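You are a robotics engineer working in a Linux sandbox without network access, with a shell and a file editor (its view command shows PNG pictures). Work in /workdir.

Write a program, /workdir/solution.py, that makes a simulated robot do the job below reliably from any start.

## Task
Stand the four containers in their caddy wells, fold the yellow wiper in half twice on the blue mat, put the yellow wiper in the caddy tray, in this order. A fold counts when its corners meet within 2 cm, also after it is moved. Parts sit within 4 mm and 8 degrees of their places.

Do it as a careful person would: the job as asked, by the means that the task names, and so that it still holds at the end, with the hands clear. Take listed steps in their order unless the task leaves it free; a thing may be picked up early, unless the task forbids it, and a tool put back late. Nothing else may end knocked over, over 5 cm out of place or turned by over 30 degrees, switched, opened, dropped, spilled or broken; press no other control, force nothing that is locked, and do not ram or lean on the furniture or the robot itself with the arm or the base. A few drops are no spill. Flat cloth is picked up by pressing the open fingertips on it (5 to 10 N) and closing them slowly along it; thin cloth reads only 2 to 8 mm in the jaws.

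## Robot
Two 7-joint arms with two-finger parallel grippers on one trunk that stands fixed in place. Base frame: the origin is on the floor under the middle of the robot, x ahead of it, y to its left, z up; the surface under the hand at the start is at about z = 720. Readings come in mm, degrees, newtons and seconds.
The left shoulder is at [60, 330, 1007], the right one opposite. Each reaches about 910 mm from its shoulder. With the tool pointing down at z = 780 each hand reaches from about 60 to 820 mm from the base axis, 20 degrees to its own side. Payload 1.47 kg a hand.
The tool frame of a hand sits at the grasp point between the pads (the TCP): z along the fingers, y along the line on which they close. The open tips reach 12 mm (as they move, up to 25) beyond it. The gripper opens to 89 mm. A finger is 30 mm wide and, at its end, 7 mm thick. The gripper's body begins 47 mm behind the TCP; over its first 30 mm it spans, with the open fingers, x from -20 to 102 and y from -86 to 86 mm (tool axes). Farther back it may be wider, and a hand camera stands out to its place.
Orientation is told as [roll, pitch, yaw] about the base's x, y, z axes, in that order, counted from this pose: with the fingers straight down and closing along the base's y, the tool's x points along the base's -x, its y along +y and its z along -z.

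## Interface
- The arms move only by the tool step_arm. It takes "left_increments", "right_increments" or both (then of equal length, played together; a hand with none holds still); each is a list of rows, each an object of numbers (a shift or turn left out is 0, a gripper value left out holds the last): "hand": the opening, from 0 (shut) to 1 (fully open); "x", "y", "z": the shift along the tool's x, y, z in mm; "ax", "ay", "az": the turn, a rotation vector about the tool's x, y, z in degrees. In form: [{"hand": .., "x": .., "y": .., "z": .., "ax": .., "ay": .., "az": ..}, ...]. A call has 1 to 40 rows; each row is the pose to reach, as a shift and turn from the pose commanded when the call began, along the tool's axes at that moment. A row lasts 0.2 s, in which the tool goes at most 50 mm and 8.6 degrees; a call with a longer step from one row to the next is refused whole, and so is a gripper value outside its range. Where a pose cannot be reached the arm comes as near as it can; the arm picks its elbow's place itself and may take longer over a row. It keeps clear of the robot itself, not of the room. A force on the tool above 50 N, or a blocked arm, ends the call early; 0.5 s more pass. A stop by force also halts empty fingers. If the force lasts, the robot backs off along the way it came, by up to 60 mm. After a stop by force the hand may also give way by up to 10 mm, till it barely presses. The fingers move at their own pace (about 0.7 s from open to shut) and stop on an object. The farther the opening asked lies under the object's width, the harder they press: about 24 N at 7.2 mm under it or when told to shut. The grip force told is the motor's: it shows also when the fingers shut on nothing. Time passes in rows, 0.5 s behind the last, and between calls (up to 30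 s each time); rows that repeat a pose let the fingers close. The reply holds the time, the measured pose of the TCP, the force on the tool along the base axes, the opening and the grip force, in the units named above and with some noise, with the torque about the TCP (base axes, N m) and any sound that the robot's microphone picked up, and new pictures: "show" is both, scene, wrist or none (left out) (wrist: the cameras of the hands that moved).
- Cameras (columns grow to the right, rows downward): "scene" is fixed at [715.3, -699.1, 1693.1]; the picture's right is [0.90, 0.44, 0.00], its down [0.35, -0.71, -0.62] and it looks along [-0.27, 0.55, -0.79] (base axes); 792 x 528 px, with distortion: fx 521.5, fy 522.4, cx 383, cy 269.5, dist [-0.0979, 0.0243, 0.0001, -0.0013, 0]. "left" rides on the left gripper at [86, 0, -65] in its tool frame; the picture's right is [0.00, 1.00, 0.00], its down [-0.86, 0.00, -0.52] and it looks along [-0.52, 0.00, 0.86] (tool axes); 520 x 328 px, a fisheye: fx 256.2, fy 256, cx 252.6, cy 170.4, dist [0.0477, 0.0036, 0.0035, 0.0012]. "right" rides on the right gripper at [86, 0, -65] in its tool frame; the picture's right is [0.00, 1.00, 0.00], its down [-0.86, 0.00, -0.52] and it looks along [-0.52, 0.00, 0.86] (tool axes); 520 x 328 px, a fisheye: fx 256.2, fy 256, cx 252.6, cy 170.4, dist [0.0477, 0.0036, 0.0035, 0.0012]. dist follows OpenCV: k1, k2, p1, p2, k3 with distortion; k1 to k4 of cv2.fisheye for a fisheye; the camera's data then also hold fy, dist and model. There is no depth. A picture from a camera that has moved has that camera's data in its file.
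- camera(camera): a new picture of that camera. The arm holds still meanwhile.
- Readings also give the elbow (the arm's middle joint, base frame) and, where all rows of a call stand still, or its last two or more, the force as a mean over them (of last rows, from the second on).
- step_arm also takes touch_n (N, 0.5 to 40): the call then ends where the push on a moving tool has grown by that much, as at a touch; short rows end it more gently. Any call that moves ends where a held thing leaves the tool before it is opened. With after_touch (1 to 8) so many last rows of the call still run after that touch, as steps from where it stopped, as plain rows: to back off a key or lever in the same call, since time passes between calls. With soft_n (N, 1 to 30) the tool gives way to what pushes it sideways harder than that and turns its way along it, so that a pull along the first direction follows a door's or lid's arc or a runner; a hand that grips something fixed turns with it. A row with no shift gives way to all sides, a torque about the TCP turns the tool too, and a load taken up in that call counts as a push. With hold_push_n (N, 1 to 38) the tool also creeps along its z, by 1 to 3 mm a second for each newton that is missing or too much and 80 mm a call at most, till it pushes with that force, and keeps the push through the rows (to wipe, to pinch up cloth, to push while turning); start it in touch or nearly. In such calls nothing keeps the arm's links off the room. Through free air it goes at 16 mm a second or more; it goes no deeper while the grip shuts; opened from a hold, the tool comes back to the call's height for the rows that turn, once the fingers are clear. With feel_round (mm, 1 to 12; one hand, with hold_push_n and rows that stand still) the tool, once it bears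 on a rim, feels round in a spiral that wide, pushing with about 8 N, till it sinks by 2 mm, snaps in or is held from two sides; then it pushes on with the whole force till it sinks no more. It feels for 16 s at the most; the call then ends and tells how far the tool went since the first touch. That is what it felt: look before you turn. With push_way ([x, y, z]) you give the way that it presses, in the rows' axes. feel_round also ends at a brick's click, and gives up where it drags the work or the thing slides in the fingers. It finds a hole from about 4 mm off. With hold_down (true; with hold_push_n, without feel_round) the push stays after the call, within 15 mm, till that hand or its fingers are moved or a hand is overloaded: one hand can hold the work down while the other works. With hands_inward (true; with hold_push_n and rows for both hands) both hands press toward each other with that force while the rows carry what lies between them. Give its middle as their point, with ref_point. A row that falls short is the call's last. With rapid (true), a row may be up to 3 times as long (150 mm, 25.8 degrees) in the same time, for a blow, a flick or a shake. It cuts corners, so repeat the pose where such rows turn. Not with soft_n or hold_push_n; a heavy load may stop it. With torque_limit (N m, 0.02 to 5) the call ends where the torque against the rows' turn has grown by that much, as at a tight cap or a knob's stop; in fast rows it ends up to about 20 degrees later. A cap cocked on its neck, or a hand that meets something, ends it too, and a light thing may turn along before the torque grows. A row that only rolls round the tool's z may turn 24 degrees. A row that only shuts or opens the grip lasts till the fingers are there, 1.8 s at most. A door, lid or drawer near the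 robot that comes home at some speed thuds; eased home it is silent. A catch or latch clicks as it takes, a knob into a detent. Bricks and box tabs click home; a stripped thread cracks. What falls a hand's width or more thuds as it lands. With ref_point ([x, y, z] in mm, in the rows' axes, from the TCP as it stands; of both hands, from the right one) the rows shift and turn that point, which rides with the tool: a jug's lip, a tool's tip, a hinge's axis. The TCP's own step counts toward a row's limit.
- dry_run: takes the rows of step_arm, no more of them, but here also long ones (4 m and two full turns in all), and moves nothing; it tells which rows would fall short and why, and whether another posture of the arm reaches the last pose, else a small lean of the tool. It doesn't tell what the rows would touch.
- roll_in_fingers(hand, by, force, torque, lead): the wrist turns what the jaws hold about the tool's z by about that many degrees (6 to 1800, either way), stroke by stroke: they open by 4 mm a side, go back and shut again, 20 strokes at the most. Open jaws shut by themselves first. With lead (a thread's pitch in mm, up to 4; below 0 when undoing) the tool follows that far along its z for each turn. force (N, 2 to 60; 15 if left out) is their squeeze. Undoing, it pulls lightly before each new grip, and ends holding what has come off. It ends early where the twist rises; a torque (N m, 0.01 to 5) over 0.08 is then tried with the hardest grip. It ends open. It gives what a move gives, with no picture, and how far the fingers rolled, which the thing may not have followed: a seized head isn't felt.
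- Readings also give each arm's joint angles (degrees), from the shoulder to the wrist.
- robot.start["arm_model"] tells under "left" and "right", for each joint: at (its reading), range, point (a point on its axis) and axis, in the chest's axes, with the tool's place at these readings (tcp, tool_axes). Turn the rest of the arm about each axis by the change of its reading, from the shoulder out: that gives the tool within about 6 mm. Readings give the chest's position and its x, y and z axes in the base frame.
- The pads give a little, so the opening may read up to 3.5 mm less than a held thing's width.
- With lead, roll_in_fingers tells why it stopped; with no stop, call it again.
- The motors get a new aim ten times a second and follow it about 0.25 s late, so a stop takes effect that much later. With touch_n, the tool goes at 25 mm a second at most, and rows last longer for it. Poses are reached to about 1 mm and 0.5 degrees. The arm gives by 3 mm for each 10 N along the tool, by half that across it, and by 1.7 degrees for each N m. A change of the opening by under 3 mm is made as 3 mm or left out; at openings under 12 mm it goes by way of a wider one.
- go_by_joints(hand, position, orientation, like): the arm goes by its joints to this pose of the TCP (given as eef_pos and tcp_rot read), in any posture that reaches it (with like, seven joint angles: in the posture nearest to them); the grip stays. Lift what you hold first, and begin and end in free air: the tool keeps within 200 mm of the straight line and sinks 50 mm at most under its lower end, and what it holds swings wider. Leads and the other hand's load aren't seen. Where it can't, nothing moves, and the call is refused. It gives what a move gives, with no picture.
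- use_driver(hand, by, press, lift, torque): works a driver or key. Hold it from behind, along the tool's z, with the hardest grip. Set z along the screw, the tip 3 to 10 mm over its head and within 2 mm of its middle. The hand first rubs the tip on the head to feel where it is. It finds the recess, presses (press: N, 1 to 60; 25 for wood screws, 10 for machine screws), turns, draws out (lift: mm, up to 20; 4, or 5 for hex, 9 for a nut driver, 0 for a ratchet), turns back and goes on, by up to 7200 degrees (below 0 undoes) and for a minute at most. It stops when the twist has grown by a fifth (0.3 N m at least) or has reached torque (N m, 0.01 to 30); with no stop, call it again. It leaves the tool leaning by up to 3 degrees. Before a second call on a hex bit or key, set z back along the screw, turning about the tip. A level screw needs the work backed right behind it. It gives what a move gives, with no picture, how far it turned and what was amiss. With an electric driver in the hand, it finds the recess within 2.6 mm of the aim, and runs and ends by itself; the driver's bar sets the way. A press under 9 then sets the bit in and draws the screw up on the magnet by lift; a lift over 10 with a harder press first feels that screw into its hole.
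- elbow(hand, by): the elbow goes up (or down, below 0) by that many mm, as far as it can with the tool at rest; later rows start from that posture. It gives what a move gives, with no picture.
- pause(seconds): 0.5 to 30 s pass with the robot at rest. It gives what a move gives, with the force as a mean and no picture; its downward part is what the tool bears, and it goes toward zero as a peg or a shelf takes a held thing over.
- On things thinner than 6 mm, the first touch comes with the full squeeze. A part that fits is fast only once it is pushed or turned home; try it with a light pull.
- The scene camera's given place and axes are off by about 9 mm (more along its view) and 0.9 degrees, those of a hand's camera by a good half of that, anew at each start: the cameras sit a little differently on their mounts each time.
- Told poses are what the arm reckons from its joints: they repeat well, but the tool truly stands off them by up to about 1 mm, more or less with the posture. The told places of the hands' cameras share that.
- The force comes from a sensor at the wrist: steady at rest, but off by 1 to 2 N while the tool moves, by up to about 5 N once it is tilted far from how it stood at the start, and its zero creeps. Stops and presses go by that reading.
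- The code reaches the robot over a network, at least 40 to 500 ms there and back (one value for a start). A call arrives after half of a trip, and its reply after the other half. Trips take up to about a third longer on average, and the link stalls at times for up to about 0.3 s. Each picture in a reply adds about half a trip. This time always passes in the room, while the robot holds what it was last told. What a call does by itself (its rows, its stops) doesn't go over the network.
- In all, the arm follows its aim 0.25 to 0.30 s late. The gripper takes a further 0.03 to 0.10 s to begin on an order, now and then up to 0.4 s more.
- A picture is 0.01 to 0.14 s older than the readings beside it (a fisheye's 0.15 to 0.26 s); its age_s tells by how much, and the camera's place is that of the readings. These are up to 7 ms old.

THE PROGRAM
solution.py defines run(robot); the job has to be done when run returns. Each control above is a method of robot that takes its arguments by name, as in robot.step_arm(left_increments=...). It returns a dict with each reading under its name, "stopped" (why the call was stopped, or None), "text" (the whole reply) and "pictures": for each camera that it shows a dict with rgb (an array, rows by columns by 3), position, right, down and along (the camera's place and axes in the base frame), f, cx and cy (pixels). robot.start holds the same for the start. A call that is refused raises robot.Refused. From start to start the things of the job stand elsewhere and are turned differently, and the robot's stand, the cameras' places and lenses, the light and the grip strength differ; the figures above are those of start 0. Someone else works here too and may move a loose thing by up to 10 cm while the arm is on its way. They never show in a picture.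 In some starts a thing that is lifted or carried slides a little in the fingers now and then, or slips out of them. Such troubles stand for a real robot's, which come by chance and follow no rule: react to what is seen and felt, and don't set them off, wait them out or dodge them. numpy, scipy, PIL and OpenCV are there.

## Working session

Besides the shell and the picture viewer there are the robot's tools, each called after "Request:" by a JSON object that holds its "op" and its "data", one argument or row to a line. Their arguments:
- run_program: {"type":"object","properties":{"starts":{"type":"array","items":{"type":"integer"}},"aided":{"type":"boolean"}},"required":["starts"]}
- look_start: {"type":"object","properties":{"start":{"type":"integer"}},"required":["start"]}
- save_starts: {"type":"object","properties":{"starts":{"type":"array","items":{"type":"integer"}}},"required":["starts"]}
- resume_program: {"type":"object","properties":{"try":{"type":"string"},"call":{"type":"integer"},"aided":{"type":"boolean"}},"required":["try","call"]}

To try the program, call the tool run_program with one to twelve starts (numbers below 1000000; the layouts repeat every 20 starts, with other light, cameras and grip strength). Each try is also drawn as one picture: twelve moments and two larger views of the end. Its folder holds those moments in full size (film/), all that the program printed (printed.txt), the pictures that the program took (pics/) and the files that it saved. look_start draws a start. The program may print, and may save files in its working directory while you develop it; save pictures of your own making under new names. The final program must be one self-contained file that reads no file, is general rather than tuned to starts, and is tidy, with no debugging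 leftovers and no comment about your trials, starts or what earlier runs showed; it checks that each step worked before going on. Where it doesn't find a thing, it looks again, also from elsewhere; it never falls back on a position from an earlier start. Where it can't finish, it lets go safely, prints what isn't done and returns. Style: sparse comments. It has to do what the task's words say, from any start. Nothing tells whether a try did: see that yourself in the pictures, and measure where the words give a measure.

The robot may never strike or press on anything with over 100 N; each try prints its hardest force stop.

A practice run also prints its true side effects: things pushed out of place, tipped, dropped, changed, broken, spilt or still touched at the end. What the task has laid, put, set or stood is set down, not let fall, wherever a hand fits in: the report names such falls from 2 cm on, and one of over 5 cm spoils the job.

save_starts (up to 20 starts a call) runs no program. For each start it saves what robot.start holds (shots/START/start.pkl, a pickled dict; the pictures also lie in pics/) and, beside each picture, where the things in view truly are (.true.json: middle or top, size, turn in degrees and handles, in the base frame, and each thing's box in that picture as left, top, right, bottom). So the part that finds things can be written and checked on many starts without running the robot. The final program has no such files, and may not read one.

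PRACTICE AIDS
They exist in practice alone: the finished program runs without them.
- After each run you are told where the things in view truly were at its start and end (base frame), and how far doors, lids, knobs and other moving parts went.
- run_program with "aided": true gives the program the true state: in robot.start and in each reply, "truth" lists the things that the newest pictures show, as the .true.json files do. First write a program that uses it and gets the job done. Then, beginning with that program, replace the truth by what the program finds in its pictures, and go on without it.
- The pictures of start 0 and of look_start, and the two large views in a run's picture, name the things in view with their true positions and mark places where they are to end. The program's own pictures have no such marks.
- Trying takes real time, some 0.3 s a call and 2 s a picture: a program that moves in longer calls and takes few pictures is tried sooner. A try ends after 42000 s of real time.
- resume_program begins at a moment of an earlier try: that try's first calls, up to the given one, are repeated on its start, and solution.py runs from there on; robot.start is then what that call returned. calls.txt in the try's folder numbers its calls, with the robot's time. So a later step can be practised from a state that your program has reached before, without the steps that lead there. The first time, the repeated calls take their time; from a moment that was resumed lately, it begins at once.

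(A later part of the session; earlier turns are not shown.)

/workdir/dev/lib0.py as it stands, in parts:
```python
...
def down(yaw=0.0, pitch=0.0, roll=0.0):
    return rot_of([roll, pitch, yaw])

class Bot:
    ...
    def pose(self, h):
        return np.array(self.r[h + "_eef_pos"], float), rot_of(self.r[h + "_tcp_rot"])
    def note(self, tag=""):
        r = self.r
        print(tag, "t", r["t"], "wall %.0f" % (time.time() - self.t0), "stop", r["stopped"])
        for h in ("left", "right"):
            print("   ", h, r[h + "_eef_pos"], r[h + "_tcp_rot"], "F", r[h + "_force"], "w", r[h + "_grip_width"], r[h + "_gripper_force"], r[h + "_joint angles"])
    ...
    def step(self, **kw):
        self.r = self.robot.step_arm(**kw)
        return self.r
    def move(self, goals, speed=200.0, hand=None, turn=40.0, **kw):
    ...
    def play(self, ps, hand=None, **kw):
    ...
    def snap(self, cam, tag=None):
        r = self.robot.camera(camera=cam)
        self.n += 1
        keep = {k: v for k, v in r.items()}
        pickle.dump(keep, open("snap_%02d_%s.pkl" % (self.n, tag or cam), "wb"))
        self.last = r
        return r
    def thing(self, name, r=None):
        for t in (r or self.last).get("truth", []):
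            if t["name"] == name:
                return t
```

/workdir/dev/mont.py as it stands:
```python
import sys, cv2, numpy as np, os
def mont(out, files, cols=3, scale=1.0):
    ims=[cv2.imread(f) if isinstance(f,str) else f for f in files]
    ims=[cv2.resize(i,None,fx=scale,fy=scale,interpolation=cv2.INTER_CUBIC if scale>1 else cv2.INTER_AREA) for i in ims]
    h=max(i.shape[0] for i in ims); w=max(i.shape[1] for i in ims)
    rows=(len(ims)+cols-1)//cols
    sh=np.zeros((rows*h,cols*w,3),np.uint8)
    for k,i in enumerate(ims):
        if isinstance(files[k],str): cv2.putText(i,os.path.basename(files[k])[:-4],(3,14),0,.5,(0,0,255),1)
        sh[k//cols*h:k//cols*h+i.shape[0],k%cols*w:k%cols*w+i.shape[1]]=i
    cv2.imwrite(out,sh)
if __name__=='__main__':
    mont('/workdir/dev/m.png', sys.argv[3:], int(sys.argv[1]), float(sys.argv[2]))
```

Request:
{"op": "run_program", "data": {
  "starts": [5],
  "aided": true
}}

```text
start 5: the program ran to its end; ended at 60 s after 35 calls; force stops 0; side effects: wk wiper is still touched; picture: runs/003_start5/film.png
truly, at the start (base frame, mm): rinse bottle middle [411.0, 227.0, 790.0], turned -65.0 degrees; swab canister middle [332.0, 317.0, 773.0], turned 1.0 degrees; duster can middle [348.0, 412.0, 782.0], turned 9.0 degrees; lens fluid vial middle [419.0, 354.0, 764.0], turned 172.0 degrees; yellow wiper middle [429.0, -39.0, 734.0], its own corners [[459.0, 0.0, 721.0], [528.0, -42.0, 733.0], [341.0, -135.0, 721.0], [395.0, 35.0, 721.0]], 30% lying open; blue mat top [480.0, -30.0, 720.0], turned -90.0 degrees; caddy tray top [420.0, -340.0, 724.0], turned -90.0 degrees; wipe-down caddy middle [456.0, -340.0, 737.0], turned -90.0 degrees
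truly, at the end (base frame, mm): rinse bottle middle [411.0, 227.0, 790.0], turned -65.0 degrees; swab canister middle [332.0, 317.0, 773.0], turned 1.0 degrees; duster can middle [348.0, 412.0, 782.0], turned 9.0 degrees; lens fluid vial middle [419.0, 354.0, 764.0], turned 172.0 degrees; yellow wiper middle [429.0, -52.0, 971.0], its own corners [[404.0, 9.0, 798.0], [505.0, -67.0, 864.0], [425.0, -69.0, 1095.0], [381.0, -86.0, 959.0]], 12% lying open; blue mat top [480.0, -30.0, 720.0], turned -90.0 degrees; caddy tray top [420.0, -340.0, 724.0], turned -90.0 degrees; laser line leaflet middle [791.0, -50.0, 853.0], turned 90.0 degrees
.0, -0.3] w 88.8 0.0 [85.9, -9.0, -56.6, 125.2, -8.7, 60.0, -145.9]
    right [356.4, -118.0, 746.7] [0.3, 0.1, -42.6] F [-0.3, 0.7, 1.0] w 39.9 0.1 [90.3, 15.0, -49.7, 149.6, 30.5, 23.2, -124.2]
pinch t 49.5 wall 73 stop None
    left [450.1, 130.3, 949.6] [0.0, -0.1, 0.0] F [0.0, 0.2, -0.3] w 88.8 0.0 [85.9, -9.0, -56.6, 125.2, -8.7, 60.0, -145.9]
    right [356.9, -117.7, 746.8] [0.3, -0.1, -42.4] F [-1.4, -0.3, 6.9] w 2.7 19.6 [90.1, 15.0, -49.5, 149.7, 30.1, 22.9, -124.0]
t: 49.5
left_eef_pos: [450.1, 130.3, 949.6]
left_tcp_rot: [0.0, -0.1, 0.0]
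left_force: [0.0, 0.2, -0.3]
left_mean force: [-0.03, 0.08, -0.27]
left_wrist_torque: [-0.02, -0.01, 0.0]
left_grip_width: 88.8
left_gripper_force: 0.0
left_joint angles: [85.9, -9.0, -56.6, 125.2, -8.7, 60.0, -145.9]
left_elbow: [102.1, 350.0, 1301.1]
right_eef_pos: [356.9, -117.7, 746.8]
right_tcp_rot: [0.3, -0.1, -42.4]
right_force: [-1.4, -0.3, 6.9]
right_mean force: [-1.14, -0.27, 7.02]
right_wrist_torque: [-0.03, -0.02, 0.0]
right_grip_width: 2.7
right_gripper_force: 19.6
right_joint angles: [90.1, 15.0, -49.5, 149.7, 30.1, 22.9, -124.0]
right_elbow: [100.0, -221.2, 1281.1]
right joints allow a turn about the tool's z of: [330.0, -60.0]
chest position: [-0.1, 0.1, 1007.0]
chest axes: [[1.0, 0.0, 0.0001], [0.0, 1.0, 0.0], [-0.0001, 0.0, 1.0]]
lift t 51.4 wall 85 stop None
    left [450.1, 130.1, 949.5] [0.0, -0.1, 0.0] F [-0.2, 0.2, -0.3] w 88.8 0.1 [85.9, -9.0, -56.6, 125.2, -8.7, 60.0, -145.9]
    right [357.2, -118.5, 805.6] [0.1, 0.3, -42.5] F [-0.2, 0.2, -0.2] w 2.7 20.1 [101.4, -5.4, -67.2, 150.1, -8.9, 32.2, -95.7]
lift t 54.9 wall 102 stop None
    left [450.2, 130.2, 949.6] [0.1, -0.1, 0.0] F [0.0, -0.1, -0.3] w 88.8 0.1 [85.9, -9.0, -56.5, 125.2, -8.7, 60.0, -145.9]
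    right [428.1, -59.6, 1130.1] [0.1, -0.3, -42.6] F [0.0, 0.1, -0.3] w 2.7 19.4 [99.2, -6.2, -58.6, 93.6, -5.6, 89.5, -96.6]
{'name': 'yellow wiper', 'centre': [429.0, -51.0, 971.0], 'corners': [[413.0, 29.0, 829.0], [372.0, -29.0, 914.0], [434.0, -110.0, 861.0], [502.0, -65.0, 864.0]], 'top_z': 1122.0, 'own_corners': [[413.0, 15.0, 799.0], [502.0, -65.0, 864.0], [425.0, -69.0, 1096.0], [379.0, -84.0, 959.0]], 'lies_open': 0.13}
{'name': 'yellow wiper', 'centre': [429.0, -52.0, 971.0], 'corners': [[403.0, 24.0, 828.0], [374.0, -39.0, 914.0], [449.0, -108.0, 863.0], [505.0, -67.0, 864.0]], 'top_z': 1122.0, 'own_corners': [[404.0, 10.0, 798.0], [505.0, -67.0, 864.0], [425.0, -69.0, 1095.0], [381.0, -86.0, 959.0]], 'lies_open': 0.12}
```

```bash
cd /workdir; grep -v "^    left" runs/003_start5/printed.txt | head -14; cd runs/003_start5/pics; ls *.png; python3 ../../../dev/mont.py 3 1 $(ls *right.png | tail -5) $(ls *scene.png | tail -1)
```

```text
touch 1 [580.4, -149.7, 731.7] [0.3, 0.8, 0.1] 88.8 stopped in row 12 (right hand): the force on the tool changed by as much as was asked; the commanded pose now lies on the row's line, as far along as the tool got
touch 0.7 [580.2, -149.9, 740.1] [-1.5, 0.1, 1.6] 62.1 stopped in row 9 (right hand): the force on the tool changed by as much as was asked; the commanded pose now lies on the row's line, as far along as the tool got
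touch 0.45 [579.9, -150.6, 743.6] [-0.3, 0.3, 0.6] 39.9 stopped in row 6 (right hand): the force on the tool changed by as much as was asked; the commanded pose now lies on the row's line, as far along as the tool got
touch 0.3 [580.1, -150.0, 744.6] [-0.7, 0.3, 0.1] 26.7 stopped in row 6 (right hand): the force on the tool changed by as much as was asked; the commanded pose now lies on the row's line, as far along as the tool got
touch 0.15 [579.9, -149.8, 744.7] [-0.4, 0.3, -0.3] 12.9 stopped in row 6 (right hand): the force on the tool changed by as much as was asked; the commanded pose now lies on the row's line, as far along as the tool got
touch 0 [580.1, -150.0, 743.7] [-0.3, 0.5, -0.3] 0.0 stopped in row 6 (right hand): the force on the tool changed by as much as was asked; the commanded pose now lies on the row's line, as far along as the tool got
yaw -42.51044707800084
pre t 42.7 wall 42 stop None
    right [355.5, -118.7, 751.7] [0.3, 0.1, -42.6] F [0.0, 0.4, 0.1] w 39.9 0.0 [92.2, 13.7, -52.0, 150.1, 28.3, 23.6, -122.6]
touch t 44.8 wall 49 stop stopped in row 5 (right hand): the force on the tool changed by as much as was asked; the commanded pose now lies on the row's line, as far along as the tool got
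    right [356.4, -118.0, 746.7] [0.3, 0.1, -42.6] F [-0.3, 0.7, 1.0] w 39.9 0.1 [90.3, 15.0, -49.7, 149.6, 30.5, 23.2, -124.2]
pinch t 49.5 wall 73 stop None
    right [356.9, -117.7, 746.8] [0.3, -0.1, -42.4] F [-1.4, -0.3, 6.9] w 2.7 19.6 [90.1, 15.0, -49.5, 149.7, 30.1, 22.9, -124.0]
t: 49.5
000_left.png
000_right.png
000_scene.png
030_right.png
032_right.png
036_right.png
038_right.png
041_right.png
042_scene.png
044_scene.png
```

View /workdir/dev/m.png

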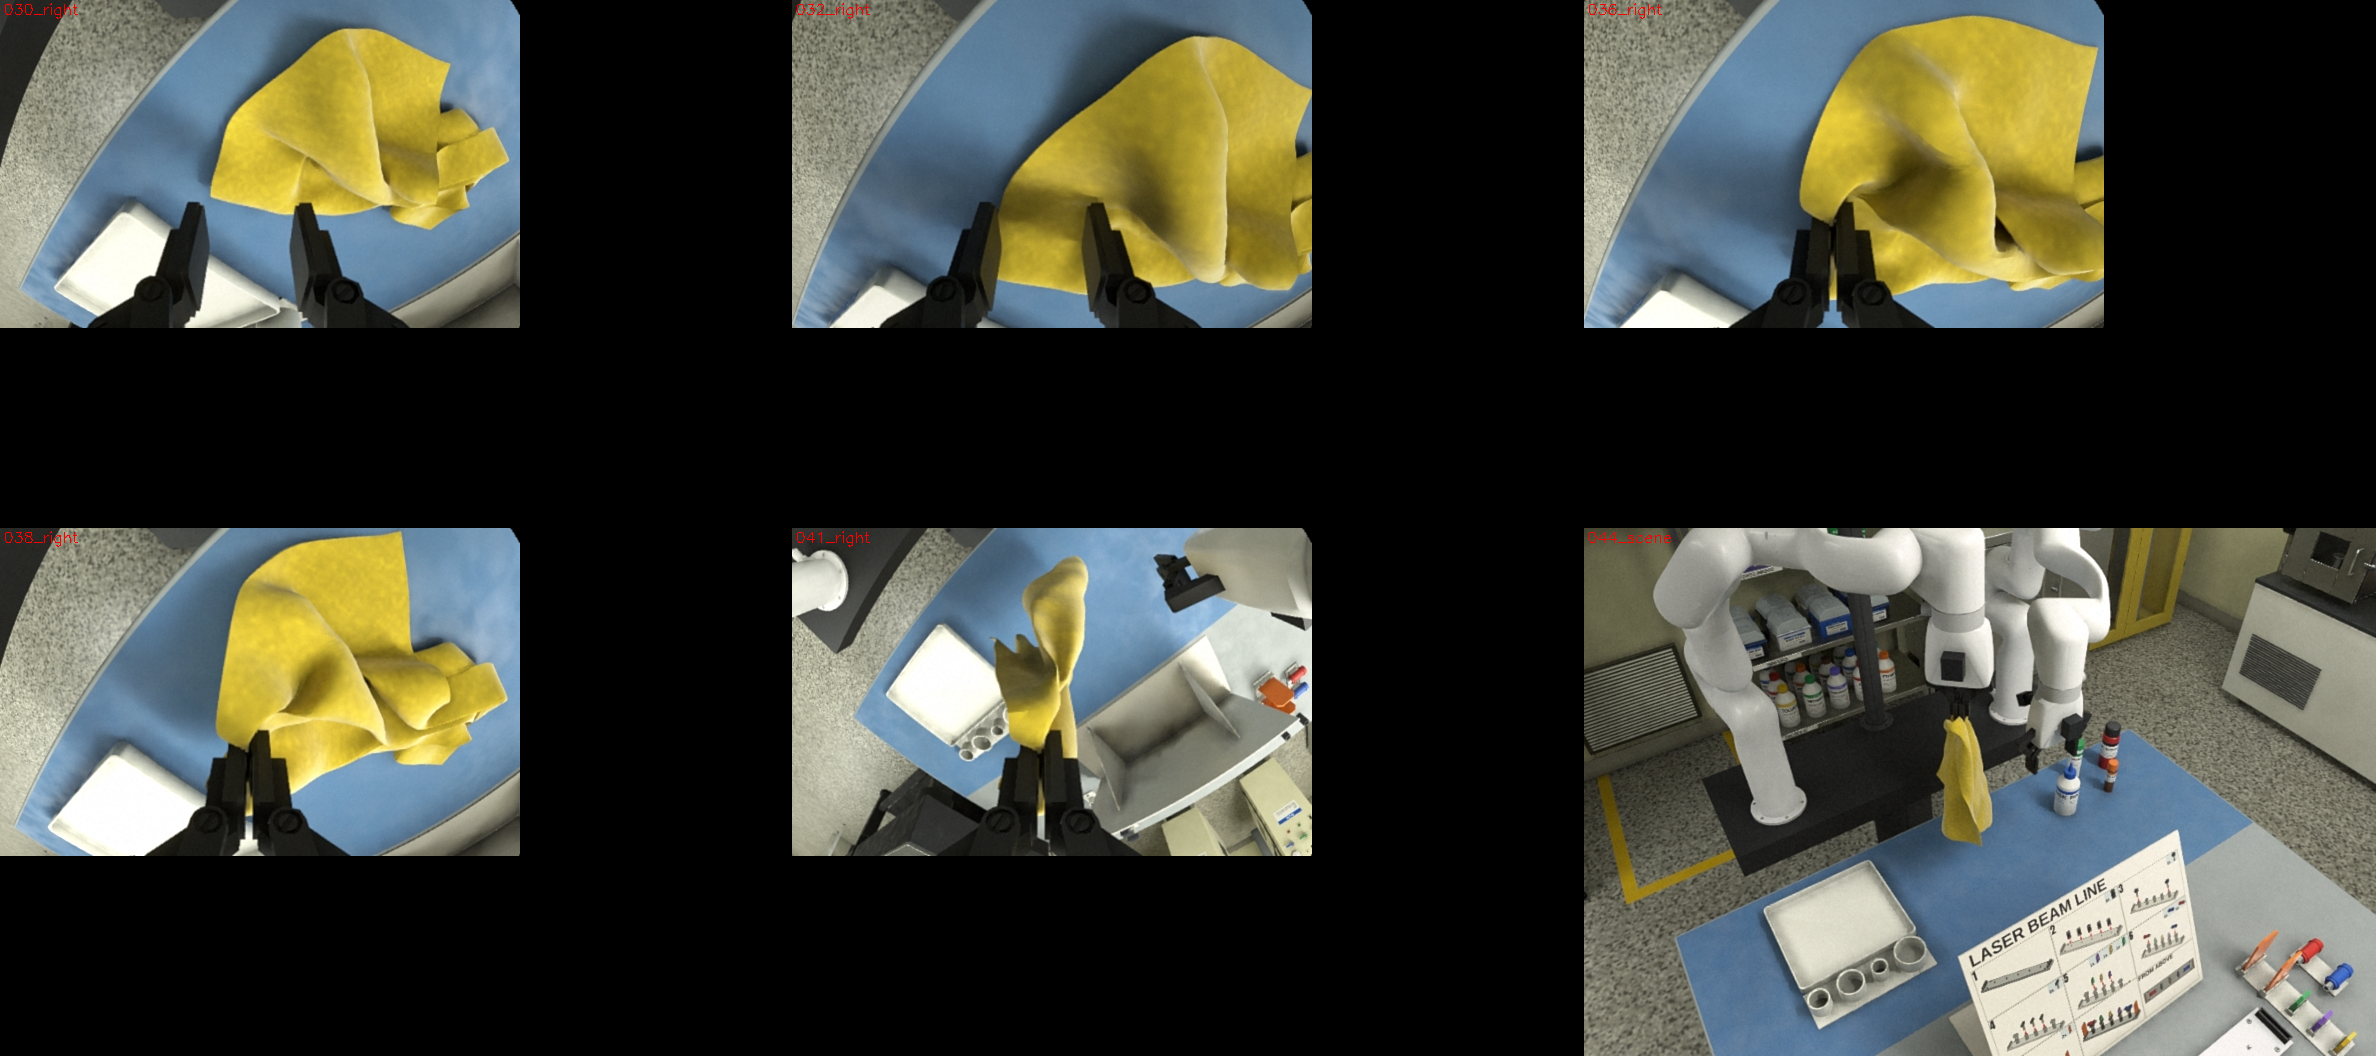

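```bash
cd /workdir; cat >> dev/lib0.py <<'E'

SH = {"left": np.array([60., 330.]), "right": np.array([60., -330.])}
def like(h, p, yaw):
    d = np.array(p[:2]) - SH[h]
    az = np.degrees(np.arctan2(d[1], d[0]))
    s = 1 if h == "left" else -1
    j7 = (s * (yaw - az)) % 360 - 180
    return [-s * az, 10, 0, 115, 0, 55, float(np.clip(j7, -174, 174))]
def joints(b, h, p, yaw):
    b.r = b.robot.go_by_joints(hand=h, position=[float(v) for v in p], orientation=[0, 0, float((yaw + 180) % 360 - 180)], like=like(h, p, yaw))
def grip(b, hs, v, n=4, **kw):
    return b.step(**{h + "_increments": [dict(hand=v)] * n for h in hs}, **kw)
def pinch(b, h, xy, yaw, o=.3, n=8, push=7, zs=750):
    b.move({h: ([xy[0], xy[1], 790], down(yaw))}, hand=o)
    b.move({h: ([xy[0], xy[1], zs], down(yaw))}, speed=100)
    b.step(**{h + "_increments": [dict(hand=o)] * 5 + [dict(hand=float(v)) for v in np.linspace(o, 0, n)] + [dict(hand=0)] * 2}, hold_push_n=push)
    print("pinch", h, b.r[h + "_eef_pos"], b.r[h + "_force"], b.r[h + "_grip_width"], b.r["stopped"], "t", b.r["t"], "wall %.0f" % (time.time() - b.t0))
def cloth(b, tag=""):
    b.snap("scene")
    w = b.thing("yellow wiper")
    C = np.array(w["own_corners"])
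    print(tag, "corners", C.tolist(), "open", w["lies_open"], "top", w["top_z"], "sides", np.linalg.norm(C - np.roll(C, -1, 0), axis=1).round(), "t", b.r["t"], "wall %.0f" % (time.time() - b.t0))
    return C
E
cat > dev/e3.py <<'E'
def run(robot):
    b = Bot(robot)
    w = b.thing("yellow wiper", robot.start)
    C = np.array(w["own_corners"])[:, :2]
    joints(b, "left", [400, 150, 950], 270); b.note()
    joints(b, "right", [400, -200, 950], 90); b.note()
    e = C[3] - C[2]; e /= np.linalg.norm(e)
    n = np.array([e[1], -e[0]])
    a = np.degrees(np.arctan2(n[1], n[0]))
    pinch(b, "right", C[2] + e * 10 + n * 14, 90 + a, o=.35)
    b.snap("right")
    p, R = b.pose("right")
    b.move({"right": (p + [0, -20, 15], R)}, speed=100)
    C = cloth(b)[:, :2]
    b.move({"left": ([C[3][0], C[3][1], 900], down(-90 + a))}); b.snap("left"); b.note()
    pinch(b, "left", C[3] - e * 10 + n * 10, -90 + a, o=.35)
    b.snap("left"); b.note()
    b.move({"left": ([450, 50, 900], down(-90)), "right": ([450, -130, 900], down(90))}, speed=150); b.note()
    b.move({"left": ([500, 50, 1080], down(-90)), "right": ([500, -130, 1080], down(90))}, speed=150); b.note()
    cloth(b); b.snap("left")
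    for k in range(1, 7):
        b.move({"left": ([500, 50 + 5 * k, 1080], down(-90)), "right": ([500, -130 - 5 * k, 1080], down(90))}, speed=50); 
        print(k, b.r["left_eef_pos"], b.r["left_force"], b.r["right_force"], b.r["left_grip_width"], b.r["right_grip_width"], b.r["stopped"])
        if b.r["left_force"][1] < -2 and b.r["right_force"][1] > 2: break
    cloth(b); b.snap("left")
E
cat dev/lib0.py dev/e3.py > solution.py
```

```text
(no output)
```

Request:
{"op": "run_program", "data": {
  "starts": [5],
  "aided": true
}}

```text
start 5: the program ran to its end; ended at 49 s after 23 calls; force stops 0; side effects: wk wiper is still touched; picture: runs/004_start5/film.png
truly, at the start (base frame, mm): rinse bottle middle [411.0, 227.0, 790.0], turned -65.0 degrees; swab canister middle [332.0, 317.0, 773.0], turned 1.0 degrees; duster can middle [348.0, 412.0, 782.0], turned 9.0 degrees; lens fluid vial middle [419.0, 354.0, 764.0], turned 172.0 degrees; yellow wiper middle [429.0, -39.0, 734.0], its own corners [[459.0, 0.0, 721.0], [528.0, -42.0, 733.0], [341.0, -135.0, 721.0], [395.0, 35.0, 721.0]], 30% lying open; blue mat top [480.0, -30.0, 720.0], turned -90.0 degrees; caddy tray top [420.0, -340.0, 724.0], turned -90.0 degrees; wipe-down caddy middle [456.0, -340.0, 737.0], turned -90.0 degrees
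truly, at the end (base frame, mm): rinse bottle middle [411.0, 227.0, 790.0], turned -65.0 degrees; swab canister middle [332.0, 317.0, 773.0], turned 1.0 degrees; duster can middle [348.0, 412.0, 782.0], turned 9.0 degrees; lens fluid vial middle [419.0, 354.0, 764.0], turned 172.0 degrees; yellow wiper middle [507.0, -67.0, 946.0], its own corners [[500.0, 19.0, 785.0], [518.0, -113.0, 812.0], [485.0, -189.0, 1021.0], [499.0, 71.0, 1048.0]], 13% lying open; blue mat top [480.0, -30.0, 720.0], turned -90.0 degrees; caddy tray top [420.0, -340.0, 724.0], turned -90.0 degrees; wipe-down caddy middle [456.0, -340.0, 737.0], turned -90.0 degrees; laser line leaflet middle [791.0, -50.0, 853.0], turned 90.0 degrees
 stop None
    left [400.0, 149.4, 950.0] [0.1, 0.1, -90.0] F [-0.1, -0.1, 0.0] w 88.8 0.0 [28.8, -15.2, -0.7, 135.6, -0.4, 59.4, 118.4]
    right [436.0, -154.0, 1044.1] [0.0, -0.1, 0.1] F [0.0, 0.4, 0.1] w 88.8 0.1 [83.1, -20.8, -49.6, 116.9, -16.1, 77.3, -141.0]
 t 12.1 wall 10 stop None
    left [400.1, 149.5, 949.9] [0.1, 0.1, -90.0] F [0.1, -0.1, 0.0] w 88.8 0.1 [28.8, -15.1, -0.7, 135.6, -0.4, 59.5, 118.3]
    right [399.7, -200.2, 949.5] [0.0, 0.2, 90.2] F [-0.1, 0.3, -0.2] w 88.8 0.1 [20.9, -19.3, 0.1, 139.4, -0.2, 60.0, 110.9]
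pinch right [358.7, -129.2, 746.8] [0.1, 0.3, 6.1] 2.4 None t 24.0 wall 65
 corners [[458.0, 0.0, 721.0], [526.0, -42.0, 731.0], [332.0, -149.0, 722.0], [375.0, 25.0, 721.0]] open 0.29 top 773.0 sides [ 81. 222. 179.  87.] t 25.5 wall 78
 t 27.4 wall 89 stop None
    left [375.0, 25.4, 900.6] [0.1, 0.1, -107.7] F [0.0, 0.4, 0.2] w 88.8 0.1 [36.1, -1.2, 8.0, 129.9, 0.0, 51.3, 116.4]
    right [357.3, -149.7, 758.7] [-0.3, 0.0, 72.1] F [-0.3, 0.2, -0.2] w 2.4 7.9 [21.6, 4.2, 9.3, 154.4, -2.4, 21.3, 141.0]
pinch left [382.9, 11.6, 746.8] [-0.2, 0.5, 7.1] 7.5 None t 40.3 wall 170
 t 40.3 wall 173 stop None
    left [382.9, 11.6, 746.8] [0.5, -0.1, -107.8] F [-0.2, 0.5, 7.1] w 7.5 14.2 [37.7, 20.5, 6.5, 132.7, -5.3, 26.5, 120.8]
    right [357.3, -149.7, 758.7] [-0.3, 0.0, 72.1] F [-0.1, 0.3, 0.0] w 2.4 8.1 [21.6, 4.2, 9.3, 154.4, -2.4, 21.3, 141.0]
 t 42.6 wall 187 stop None
    left [449.2, 52.3, 896.5] [-0.6, 0.1, -89.9] F [0.0, 0.2, -0.2] w 2.1 27.4 [32.7, 6.7, 2.8, 121.0, -0.1, 52.9, 125.7]
    right [450.8, -130.4, 899.7] [0.1, -0.2, 90.0] F [0.0, 0.3, -0.7] w 2.4 8.0 [19.1, -1.0, 7.9, 129.8, 0.4, 51.1, 116.7]
 t 44.8 wall 200 stop None
    left [499.3, 49.4, 1078.9] [0.1, 0.3, -90.0] F [0.3, -0.1, -0.5] w 2.1 28.1 [30.8, 8.7, 2.1, 87.9, -0.6, 83.4, 122.9]
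    right [500.4, -130.2, 1079.2] [0.2, 0.2, 90.0] F [0.1, 0.5, -0.6] w 2.4 7.9 [17.5, 1.1, 7.1, 97.2, -0.2, 81.9, 114.6]
 corners [[469.0, 14.0, 787.0], [498.0, -103.0, 810.0], [486.0, -176.0, 1021.0], [499.0, 60.0, 1047.0]] open 0.13 top 1067.0 sides [123. 224. 238. 266.] t 44.8 wall 203
1 [500.1, 55.6, 1081.0] [0.0, -0.1, -0.4] [-0.2, 0.4, -0.6] 2.1 2.4 None
2 [499.6, 58.4, 1079.8] [-0.1, -1.4, -0.5] [0.0, 1.8, -0.4] 2.1 2.4 None
3 [499.2, 62.3, 1080.2] [0.3, -6.0, -0.8] [-0.3, 6.4, -0.1] 2.1 2.4 None
 corners [[496.0, 18.0, 785.0], [516.0, -118.0, 812.0], [485.0, -189.0, 1021.0], [499.0, 71.0, 1047.0]] open 0.13 top 1068.0 sides [140. 223. 262. 267.] t 48.5 wall 226
```

```bash
cd /workdir; cd runs/004_start5/pics; ls *.png; python3 - <<'E'
import sys,glob,cv2; sys.path.insert(0,'/workdir/dev')
from mont import mont
f=sorted(glob.glob('*.png'))[3:]
ims=[cv2.resize(cv2.imread(x)[0:400,150:750],(520,346)) if 'scene' in x else x for x in f]
mont('/workdir/dev/m.png',ims,3)
E
```

```text
000_left.png
000_right.png
000_scene.png
009_right.png
011_scene.png
013_left.png
018_left.png
021_scene.png
022_left.png
026_scene.png
027_left.png
```

View /workdir/dev/m.png

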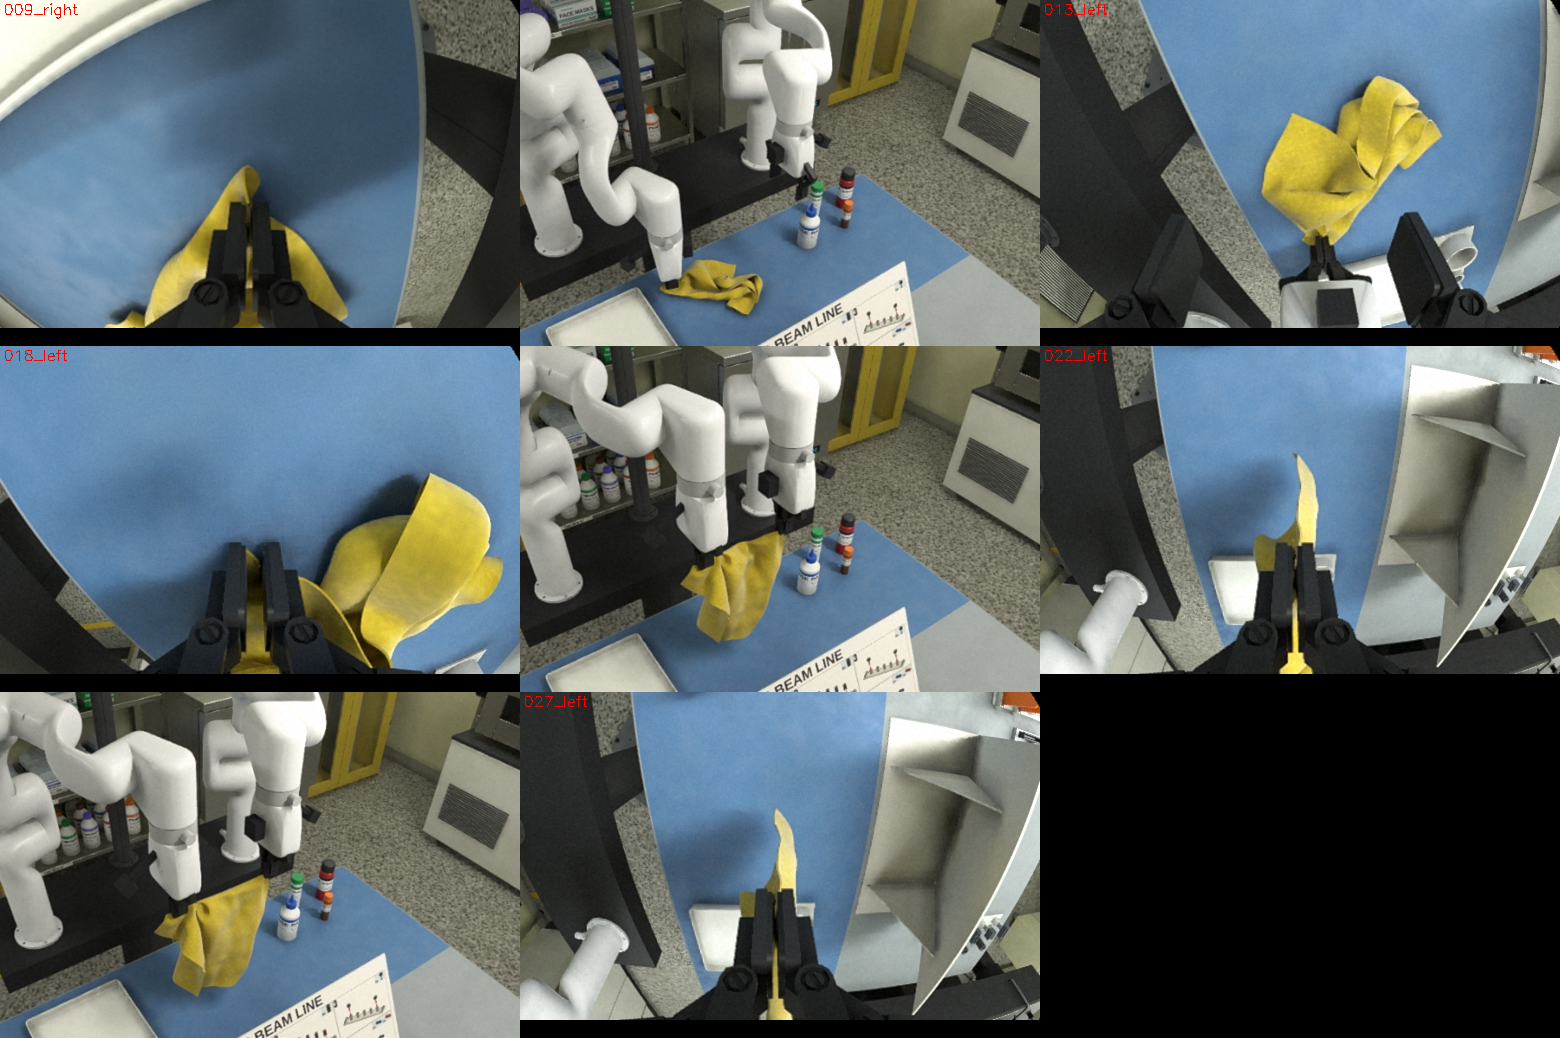

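```bash
cd /workdir; tail -3 runs/004_start5/calls.txt; cat > dev/e4.py <<'E'
def lay(b, x0, x1, ys, ztop=1050, zend=752, n=16):
    b.move({h: ([x0, y, ztop + 10], down(yw)) for h, (y, yw) in ys.items()}, speed=150)
    ps = {h: [(np.array([x0 + (x1 - x0) * s, y, ztop + (zend - ztop) * min(1, s / .92)]), down(yw)) for s in np.arange(1, n + 1) / n] for h, (y, yw) in ys.items()}
    b.play(ps)
def run(robot):
    b = Bot(robot)
    b.r = robot.pause(seconds=.5)
    ys = {"left": (90, -90), "right": (-95, 90)}
    lay(b, 650, 330, ys); b.note()
    cloth(b)
    grip(b, ys, .4)
    b.move({h: ([330, y, 800], down(yw)) for h, (y, yw) in ys.items()})
    b.move({"left": ([450, 60, 1000], down(-90)), "right": ([400, -330, 950], down(90))}, hand=1)
    cloth(b); b.snap("left")
E
cat dev/lib0.py dev/e4.py > solution.py
```

```text
21 48.5 s step_arm
22 48.7 s camera
23 49.1 s camera
```

Request:
{"op": "resume_program", "data": {
  "try": "004_start5",
  "call": 23,
  "aided": true
}}

```text
start 5: the program ran to its end; ended at 64 s after 9 calls; force stops 0; side effects: none; picture: runs/005_start5/film.png
truly, at the start (base frame, mm): rinse bottle middle [411.0, 227.0, 790.0], turned -65.0 degrees; swab canister middle [332.0, 317.0, 773.0], turned 1.0 degrees; duster can middle [348.0, 412.0, 782.0], turned 9.0 degrees; lens fluid vial middle [419.0, 354.0, 764.0], turned 172.0 degrees; yellow wiper middle [429.0, -39.0, 734.0], its own corners [[459.0, 0.0, 721.0], [528.0, -42.0, 733.0], [341.0, -135.0, 721.0], [395.0, 35.0, 721.0]], 30% lying open; blue mat top [480.0, -30.0, 720.0], turned -90.0 degrees; caddy tray top [420.0, -340.0, 724.0], turned -90.0 degrees; wipe-down caddy middle [456.0, -340.0, 737.0], turned -90.0 degrees
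truly, at the end (base frame, mm): rinse bottle middle [411.0, 227.0, 790.0], turned -65.0 degrees; swab canister middle [332.0, 317.0, 773.0], turned 1.0 degrees; duster can middle [348.0, 412.0, 782.0], turned 9.0 degrees; lens fluid vial middle [419.0, 354.0, 764.0], turned 172.0 degrees; yellow wiper middle [435.0, -23.0, 728.0], its own corners [[595.0, 66.0, 721.0], [521.0, -95.0, 730.0], [384.0, -148.0, 721.0], [312.0, 102.0, 721.0]], 58% lying open; blue mat top [480.0, -30.0, 720.0], turned -90.0 degrees; caddy tray top [420.0, -340.0, 724.0], turned -90.0 degrees; wipe-down caddy middle [456.0, -340.0, 737.0], turned -90.0 degrees; laser line leaflet middle [791.0, -50.0, 853.0], turned 90.0 degrees
 t 56.5 wall 44 stop None
    left [329.5, 90.1, 752.8] [0.1, -0.3, -90.1] F [0.7, 0.0, 2.9] w 2.1 27.2 [35.9, 7.2, 5.4, 151.9, -1.4, 20.7, 132.4]
    right [329.4, -94.5, 752.7] [-0.1, 0.2, 89.9] F [0.2, 0.5, -0.2] w 2.4 8.0 [28.8, 7.0, 11.6, 152.1, -4.5, 21.1, 134.7]
 corners [[595.0, 66.0, 721.0], [520.0, -96.0, 731.0], [362.0, -150.0, 721.0], [329.0, 99.0, 721.0]] open 0.56 top 767.0 sides [179. 167. 251. 268.] t 56.5 wall 46
 corners [[595.0, 66.0, 721.0], [521.0, -95.0, 730.0], [384.0, -148.0, 721.0], [312.0, 102.0, 721.0]] open 0.58 top 758.0 sides [177. 147. 260. 285.] t 63.2 wall 63
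```

```bash
cd /workdir; cat > dev/pm.py <<'E'
import sys,glob,cv2,os; sys.path.insert(0,'/workdir/dev')
from mont import mont
run=glob.glob('/workdir/runs/'+sys.argv[1]+'*')[0]
f=[x for x in sorted(glob.glob(run+'/pics/*.png')) if not os.path.basename(x).startswith('000')]
if len(sys.argv)>2: f=eval('f['+sys.argv[2]+']')
print([os.path.basename(x)[:-4] for x in f])
ims=[cv2.resize(cv2.imread(x)[50:450,150:750],(492,328)) if 'scene' in x else x for x in f]
mont('/workdir/dev/m.png',ims,3)
E
python3 dev/pm.py 005
```

```text
['030_left', '036_scene', '041_scene', '042_left']
```

View /workdir/dev/m.png

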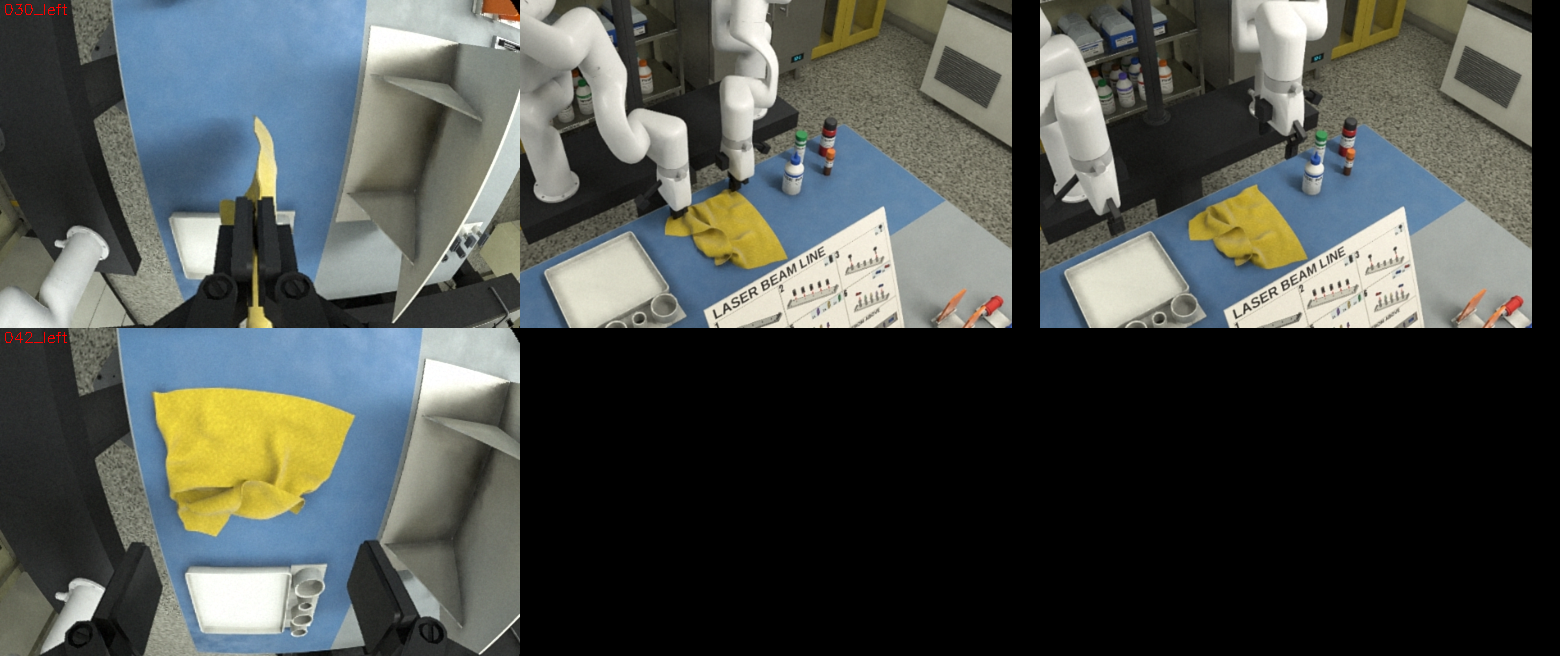

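```bash
cd /workdir; tail -2 runs/005_start5/calls.txt; cat >> dev/lib0.py <<'E'

def pinch2(b, G, o=.35, push=7, zs=750):
    b.move({h: ([xy[0], xy[1], 800], down(yaw)) for h, (xy, yaw) in G.items()}, hand=o)
    b.move({h: ([xy[0], xy[1], zs], down(yaw)) for h, (xy, yaw) in G.items()}, speed=100)
    ramp = [float(v) for v in np.arange(o, .14, -.05)]
    b.step(**{h + "_increments": [dict(hand=o)] * 4 + [dict(hand=v) for v in ramp] + [dict(hand=0)] * 4 for h in G}, hold_push_n=push)
    for h in G:
        print("pinch", h, b.r[h + "_eef_pos"], b.r[h + "_force"], b.r[h + "_grip_width"], b.r[h + "_gripper_force"], b.r["stopped"], "t", b.r["t"], "wall %.0f" % (time.time() - b.t0))
def lay(b, x0, x1, ys, ztop=1050, zend=752, n=16):
    b.move({h: ([x0, y, ztop + 10], down(yw)) for h, (y, yw) in ys.items()}, speed=150)
    ps = {h: [(np.array([x0 + (x1 - x0) * s, y, ztop + (zend - ztop) * min(1, s / .92)]), down(yw)) for s in np.arange(1, n + 1) / n] for h, (y, yw) in ys.items()}
    b.play(ps)
def U(a):
    return np.array([np.cos(np.radians(a)), np.sin(np.radians(a))])
E
cat > dev/e5.py <<'E'
def run(robot):
    b = Bot(robot)
    b.r = robot.pause(seconds=.5)
    C = cloth(b)[:, :2]
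    e = C[0] - C[3]; e /= np.linalg.norm(e)
    a = np.degrees(np.arctan2(e[1], e[0])); n = U(a - 90)
    L, R = C[0] - e * 10 + n * 13, C[3] + e * 10 + n * 13
    joints(b, "left", [L[0], L[1], 950], a)
    joints(b, "right", [R[0], R[1], 900], a + 180); b.note()
    pinch2(b, {"left": (L, a), "right": (R, a + 180)})
    b.snap("left"); b.snap("right")
    m0 = (L + R) / 2; d = np.linalg.norm(L - R) / 2 - 3
    ps = {"left": [], "right": []}
    for s in np.arange(1, 21) / 20:
        t = max(0, (s - .3) / .7)
        an = a + (90 - a) * t; m = m0 + (np.array([520, -10]) - m0) * s; z = 747 + (1070 - 747) * s
        ps["left"].append((np.r_[m + U(an) * d, z], down(an))); ps["right"].append((np.r_[m - U(an) * d, z], down(an + 180)))
    b.play(ps); b.note()
    cloth(b)
    for k in range(1, 7):
        b.move({"left": ([520, -10 + d + 3 * k, 1070], down(90)), "right": ([520, -10 - d - 3 * k, 1070], down(-90))}, speed=50); 
        print(k, b.r["left_eef_pos"], b.r["right_eef_pos"], b.r["left_force"], b.r["right_force"], b.r["left_grip_width"], b.r["right_grip_width"], b.r["stopped"])
        if b.r["left_force"][1] < -1.5 and b.r["right_force"][1] > 1.5: break
    cloth(b)
    d = d + 3 * k - 2
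    ys = {"left": (-10 + d, 90), "right": (-10 - d, -90)}
    lay(b, 650, 330, ys); b.note()
    cloth(b)
    grip(b, ys, .4)
    b.move({h: ([330, y, 800], down(yw)) for h, (y, yw) in ys.items()})
    b.move({"left": ([450, 0, 1020], down(90)), "right": ([400, -330, 950], down(-90))}, hand=1)
    cloth(b); b.snap("left")
E
cat dev/lib0.py dev/e5.py > solution.py
```

```text
31 63.4 s camera
32 63.7 s camera
```

Request:
{"op": "resume_program", "data": {
  "try": "005_start5",
  "call": 32,
  "aided": true
}}

```text
start 5: the program ran to its end; ended at 106 s after 26 calls; force stops 0; side effects: none; picture: runs/006_start5/film.png
truly, at the start (base frame, mm): rinse bottle middle [411.0, 227.0, 790.0], turned -65.0 degrees; swab canister middle [332.0, 317.0, 773.0], turned 1.0 degrees; duster can middle [348.0, 412.0, 782.0], turned 9.0 degrees; lens fluid vial middle [419.0, 354.0, 764.0], turned 172.0 degrees; yellow wiper middle [429.0, -39.0, 734.0], its own corners [[459.0, 0.0, 721.0], [528.0, -42.0, 733.0], [341.0, -135.0, 721.0], [395.0, 35.0, 721.0]], 30% lying open; blue mat top [480.0, -30.0, 720.0], turned -90.0 degrees; caddy tray top [420.0, -340.0, 724.0], turned -90.0 degrees; wipe-down caddy middle [456.0, -340.0, 737.0], turned -90.0 degrees
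truly, at the end (base frame, mm): rinse bottle middle [411.0, 227.0, 790.0], turned -65.0 degrees; swab canister middle [332.0, 317.0, 773.0], turned 1.0 degrees; duster can middle [348.0, 412.0, 782.0], turned 9.0 degrees; lens fluid vial middle [419.0, 354.0, 764.0], turned 172.0 degrees; yellow wiper middle [482.0, 108.0, 730.0], its own corners [[318.0, 149.0, 723.0], [588.0, 142.0, 721.0], [452.0, 49.0, 721.0], [562.0, 103.0, 734.0]], 33% lying open; blue mat top [480.0, -30.0, 720.0], turned -90.0 degrees; caddy tray top [420.0, -340.0, 724.0], turned -90.0 degrees; wipe-down caddy middle [456.0, -340.0, 737.0], turned -90.0 degrees; laser line leaflet middle [791.0, -50.0, 853.0], turned 90.0 degrees
 corners [[595.0, 66.0, 721.0], [521.0, -95.0, 730.0], [384.0, -148.0, 721.0], [312.0, 102.0, 721.0]] open 0.58 top 758.0 sides [177. 147. 260. 285.] t 65.1 wall 2
 t 74.4 wall 11 stop None
    left [583.6, 54.9, 950.0] [0.2, 0.0, -7.1] F [0.0, 0.2, -0.1] w 88.8 0.1 [10.1, 26.0, 22.5, 87.1, -10.5, 69.0, -152.8]
    right [318.9, 88.9, 899.7] [0.3, 0.0, 173.0] F [-0.5, 0.6, 0.0] w 88.8 0.1 [56.5, 8.8, 1.9, 117.8, -0.5, 53.8, 65.7]
pinch left [584.2, 53.3, 746.0] [-1.0, -0.2, 6.8] 2.4 28.2 None t 81.5 wall 37
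pinch right [322.1, 89.4, 746.0] [-0.4, -0.5, 6.4] 0.0 22.0 None t 81.5 wall 37
 t 87.0 wall 68 stop None
    left [519.1, 120.2, 1065.1] [0.5, -0.3, 90.2] F [0.0, 0.3, -0.4] w 2.4 27.9 [14.6, 5.6, 10.6, 94.2, -1.1, 80.9, -64.4]
    right [520.1, -142.2, 1064.1] [-0.4, 0.2, -90.0] F [-0.4, 0.8, -0.2] w 0.0 22.9 [35.3, 3.8, -13.9, 96.6, 1.3, 80.0, -68.7]
 corners [[519.0, 131.0, 1040.0], [524.0, 147.0, 780.0], [478.0, -30.0, 721.0], [559.0, 134.0, 802.0]] open 0.22 top 1051.0 sides [261. 192. 200. 241.] t 87.0 wall 71
1 [521.0, 123.2, 1070.2] [519.8, -142.2, 1070.5] [-0.1, 0.1, -0.3] [0.1, 0.4, 0.0] 2.4 0.0 None
2 [519.4, 125.3, 1069.8] [520.8, -145.4, 1070.4] [0.1, 0.0, -0.3] [-0.4, 0.3, -0.2] 2.4 0.0 None
3 [520.2, 128.8, 1069.8] [519.8, -148.6, 1069.5] [0.0, 0.0, -0.2] [-0.1, 0.6, -0.6] 2.4 0.0 None
4 [519.7, 132.2, 1069.7] [520.1, -151.4, 1070.3] [-0.2, 0.6, -0.3] [-0.2, 0.4, -0.3] 2.4 0.0 None
5 [519.5, 134.1, 1070.2] [519.2, -154.9, 1070.2] [0.1, 0.1, -0.3] [-0.4, 0.3, -0.5] 2.4 0.0 None
6 [520.8, 137.4, 1070.0] [519.9, -157.4, 1069.0] [0.1, 0.0, -0.3] [0.0, 0.4, -0.2] 2.4 0.0 None
 corners [[521.0, 148.0, 1046.0], [521.0, 171.0, 787.0], [481.0, -8.0, 721.0], [558.0, 159.0, 808.0]] open 0.21 top 1057.0 sides [260. 195. 203. 241.] t 93.4 wall 99
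 t 99.6 wall 128 stop None
    left [329.2, 134.4, 752.1] [-0.1, 0.2, 90.0] F [0.2, 0.0, -0.1] w 2.4 27.9 [19.2, 3.5, 16.1, 157.3, -2.8, 19.1, -52.1]
    right [328.3, -156.4, 752.9] [0.0, -0.2, -89.8] F [0.0, 0.5, -0.4] w 0.0 22.8 [41.5, 1.4, -8.4, 159.7, 0.0, 19.0, -57.2]
 corners [[329.0, 145.0, 728.0], [588.0, 142.0, 721.0], [451.0, 49.0, 721.0], [561.0, 103.0, 734.0]] open 0.33 top 753.0 sides [259. 166. 123. 236.] t 99.6 wall 130
 corners [[318.0, 149.0, 723.0], [588.0, 142.0, 721.0], [452.0, 49.0, 721.0], [562.0, 103.0, 734.0]] open 0.33 top 749.0 sides [270. 165. 123. 249.] t 105.6 wall 141
```

```bash
cd /workdir; grep -v "^    " runs/006*/printed.txt | head -8; python3 dev/pm.py 006
```

```text
 corners [[595.0, 66.0, 721.0], [521.0, -95.0, 730.0], [384.0, -148.0, 721.0], [312.0, 102.0, 721.0]] open 0.58 top 758.0 sides [177. 147. 260. 285.] t 65.1 wall 2
 t 74.4 wall 11 stop None
pinch left [584.2, 53.3, 746.0] [-1.0, -0.2, 6.8] 2.4 28.2 None t 81.5 wall 37
pinch right [322.1, 89.4, 746.0] [-0.4, -0.5, 6.4] 0.0 22.0 None t 81.5 wall 37
 t 87.0 wall 68 stop None
 corners [[519.0, 131.0, 1040.0], [524.0, 147.0, 780.0], [478.0, -30.0, 721.0], [559.0, 134.0, 802.0]] open 0.22 top 1051.0 sides [261. 192. 200. 241.] t 87.0 wall 71
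1 [521.0, 123.2, 1070.2] [519.8, -142.2, 1070.5] [-0.1, 0.1, -0.3] [0.1, 0.4, 0.0] 2.4 0.0 None
2 [519.4, 125.3, 1069.8] [520.8, -145.4, 1070.4] [0.1, 0.0, -0.3] [-0.4, 0.3, -0.2] 2.4 0.0 None
['043_left', '045_scene', '053_left', '054_right', '057_scene', '065_scene', '069_scene', '074_scene', '075_left']
```

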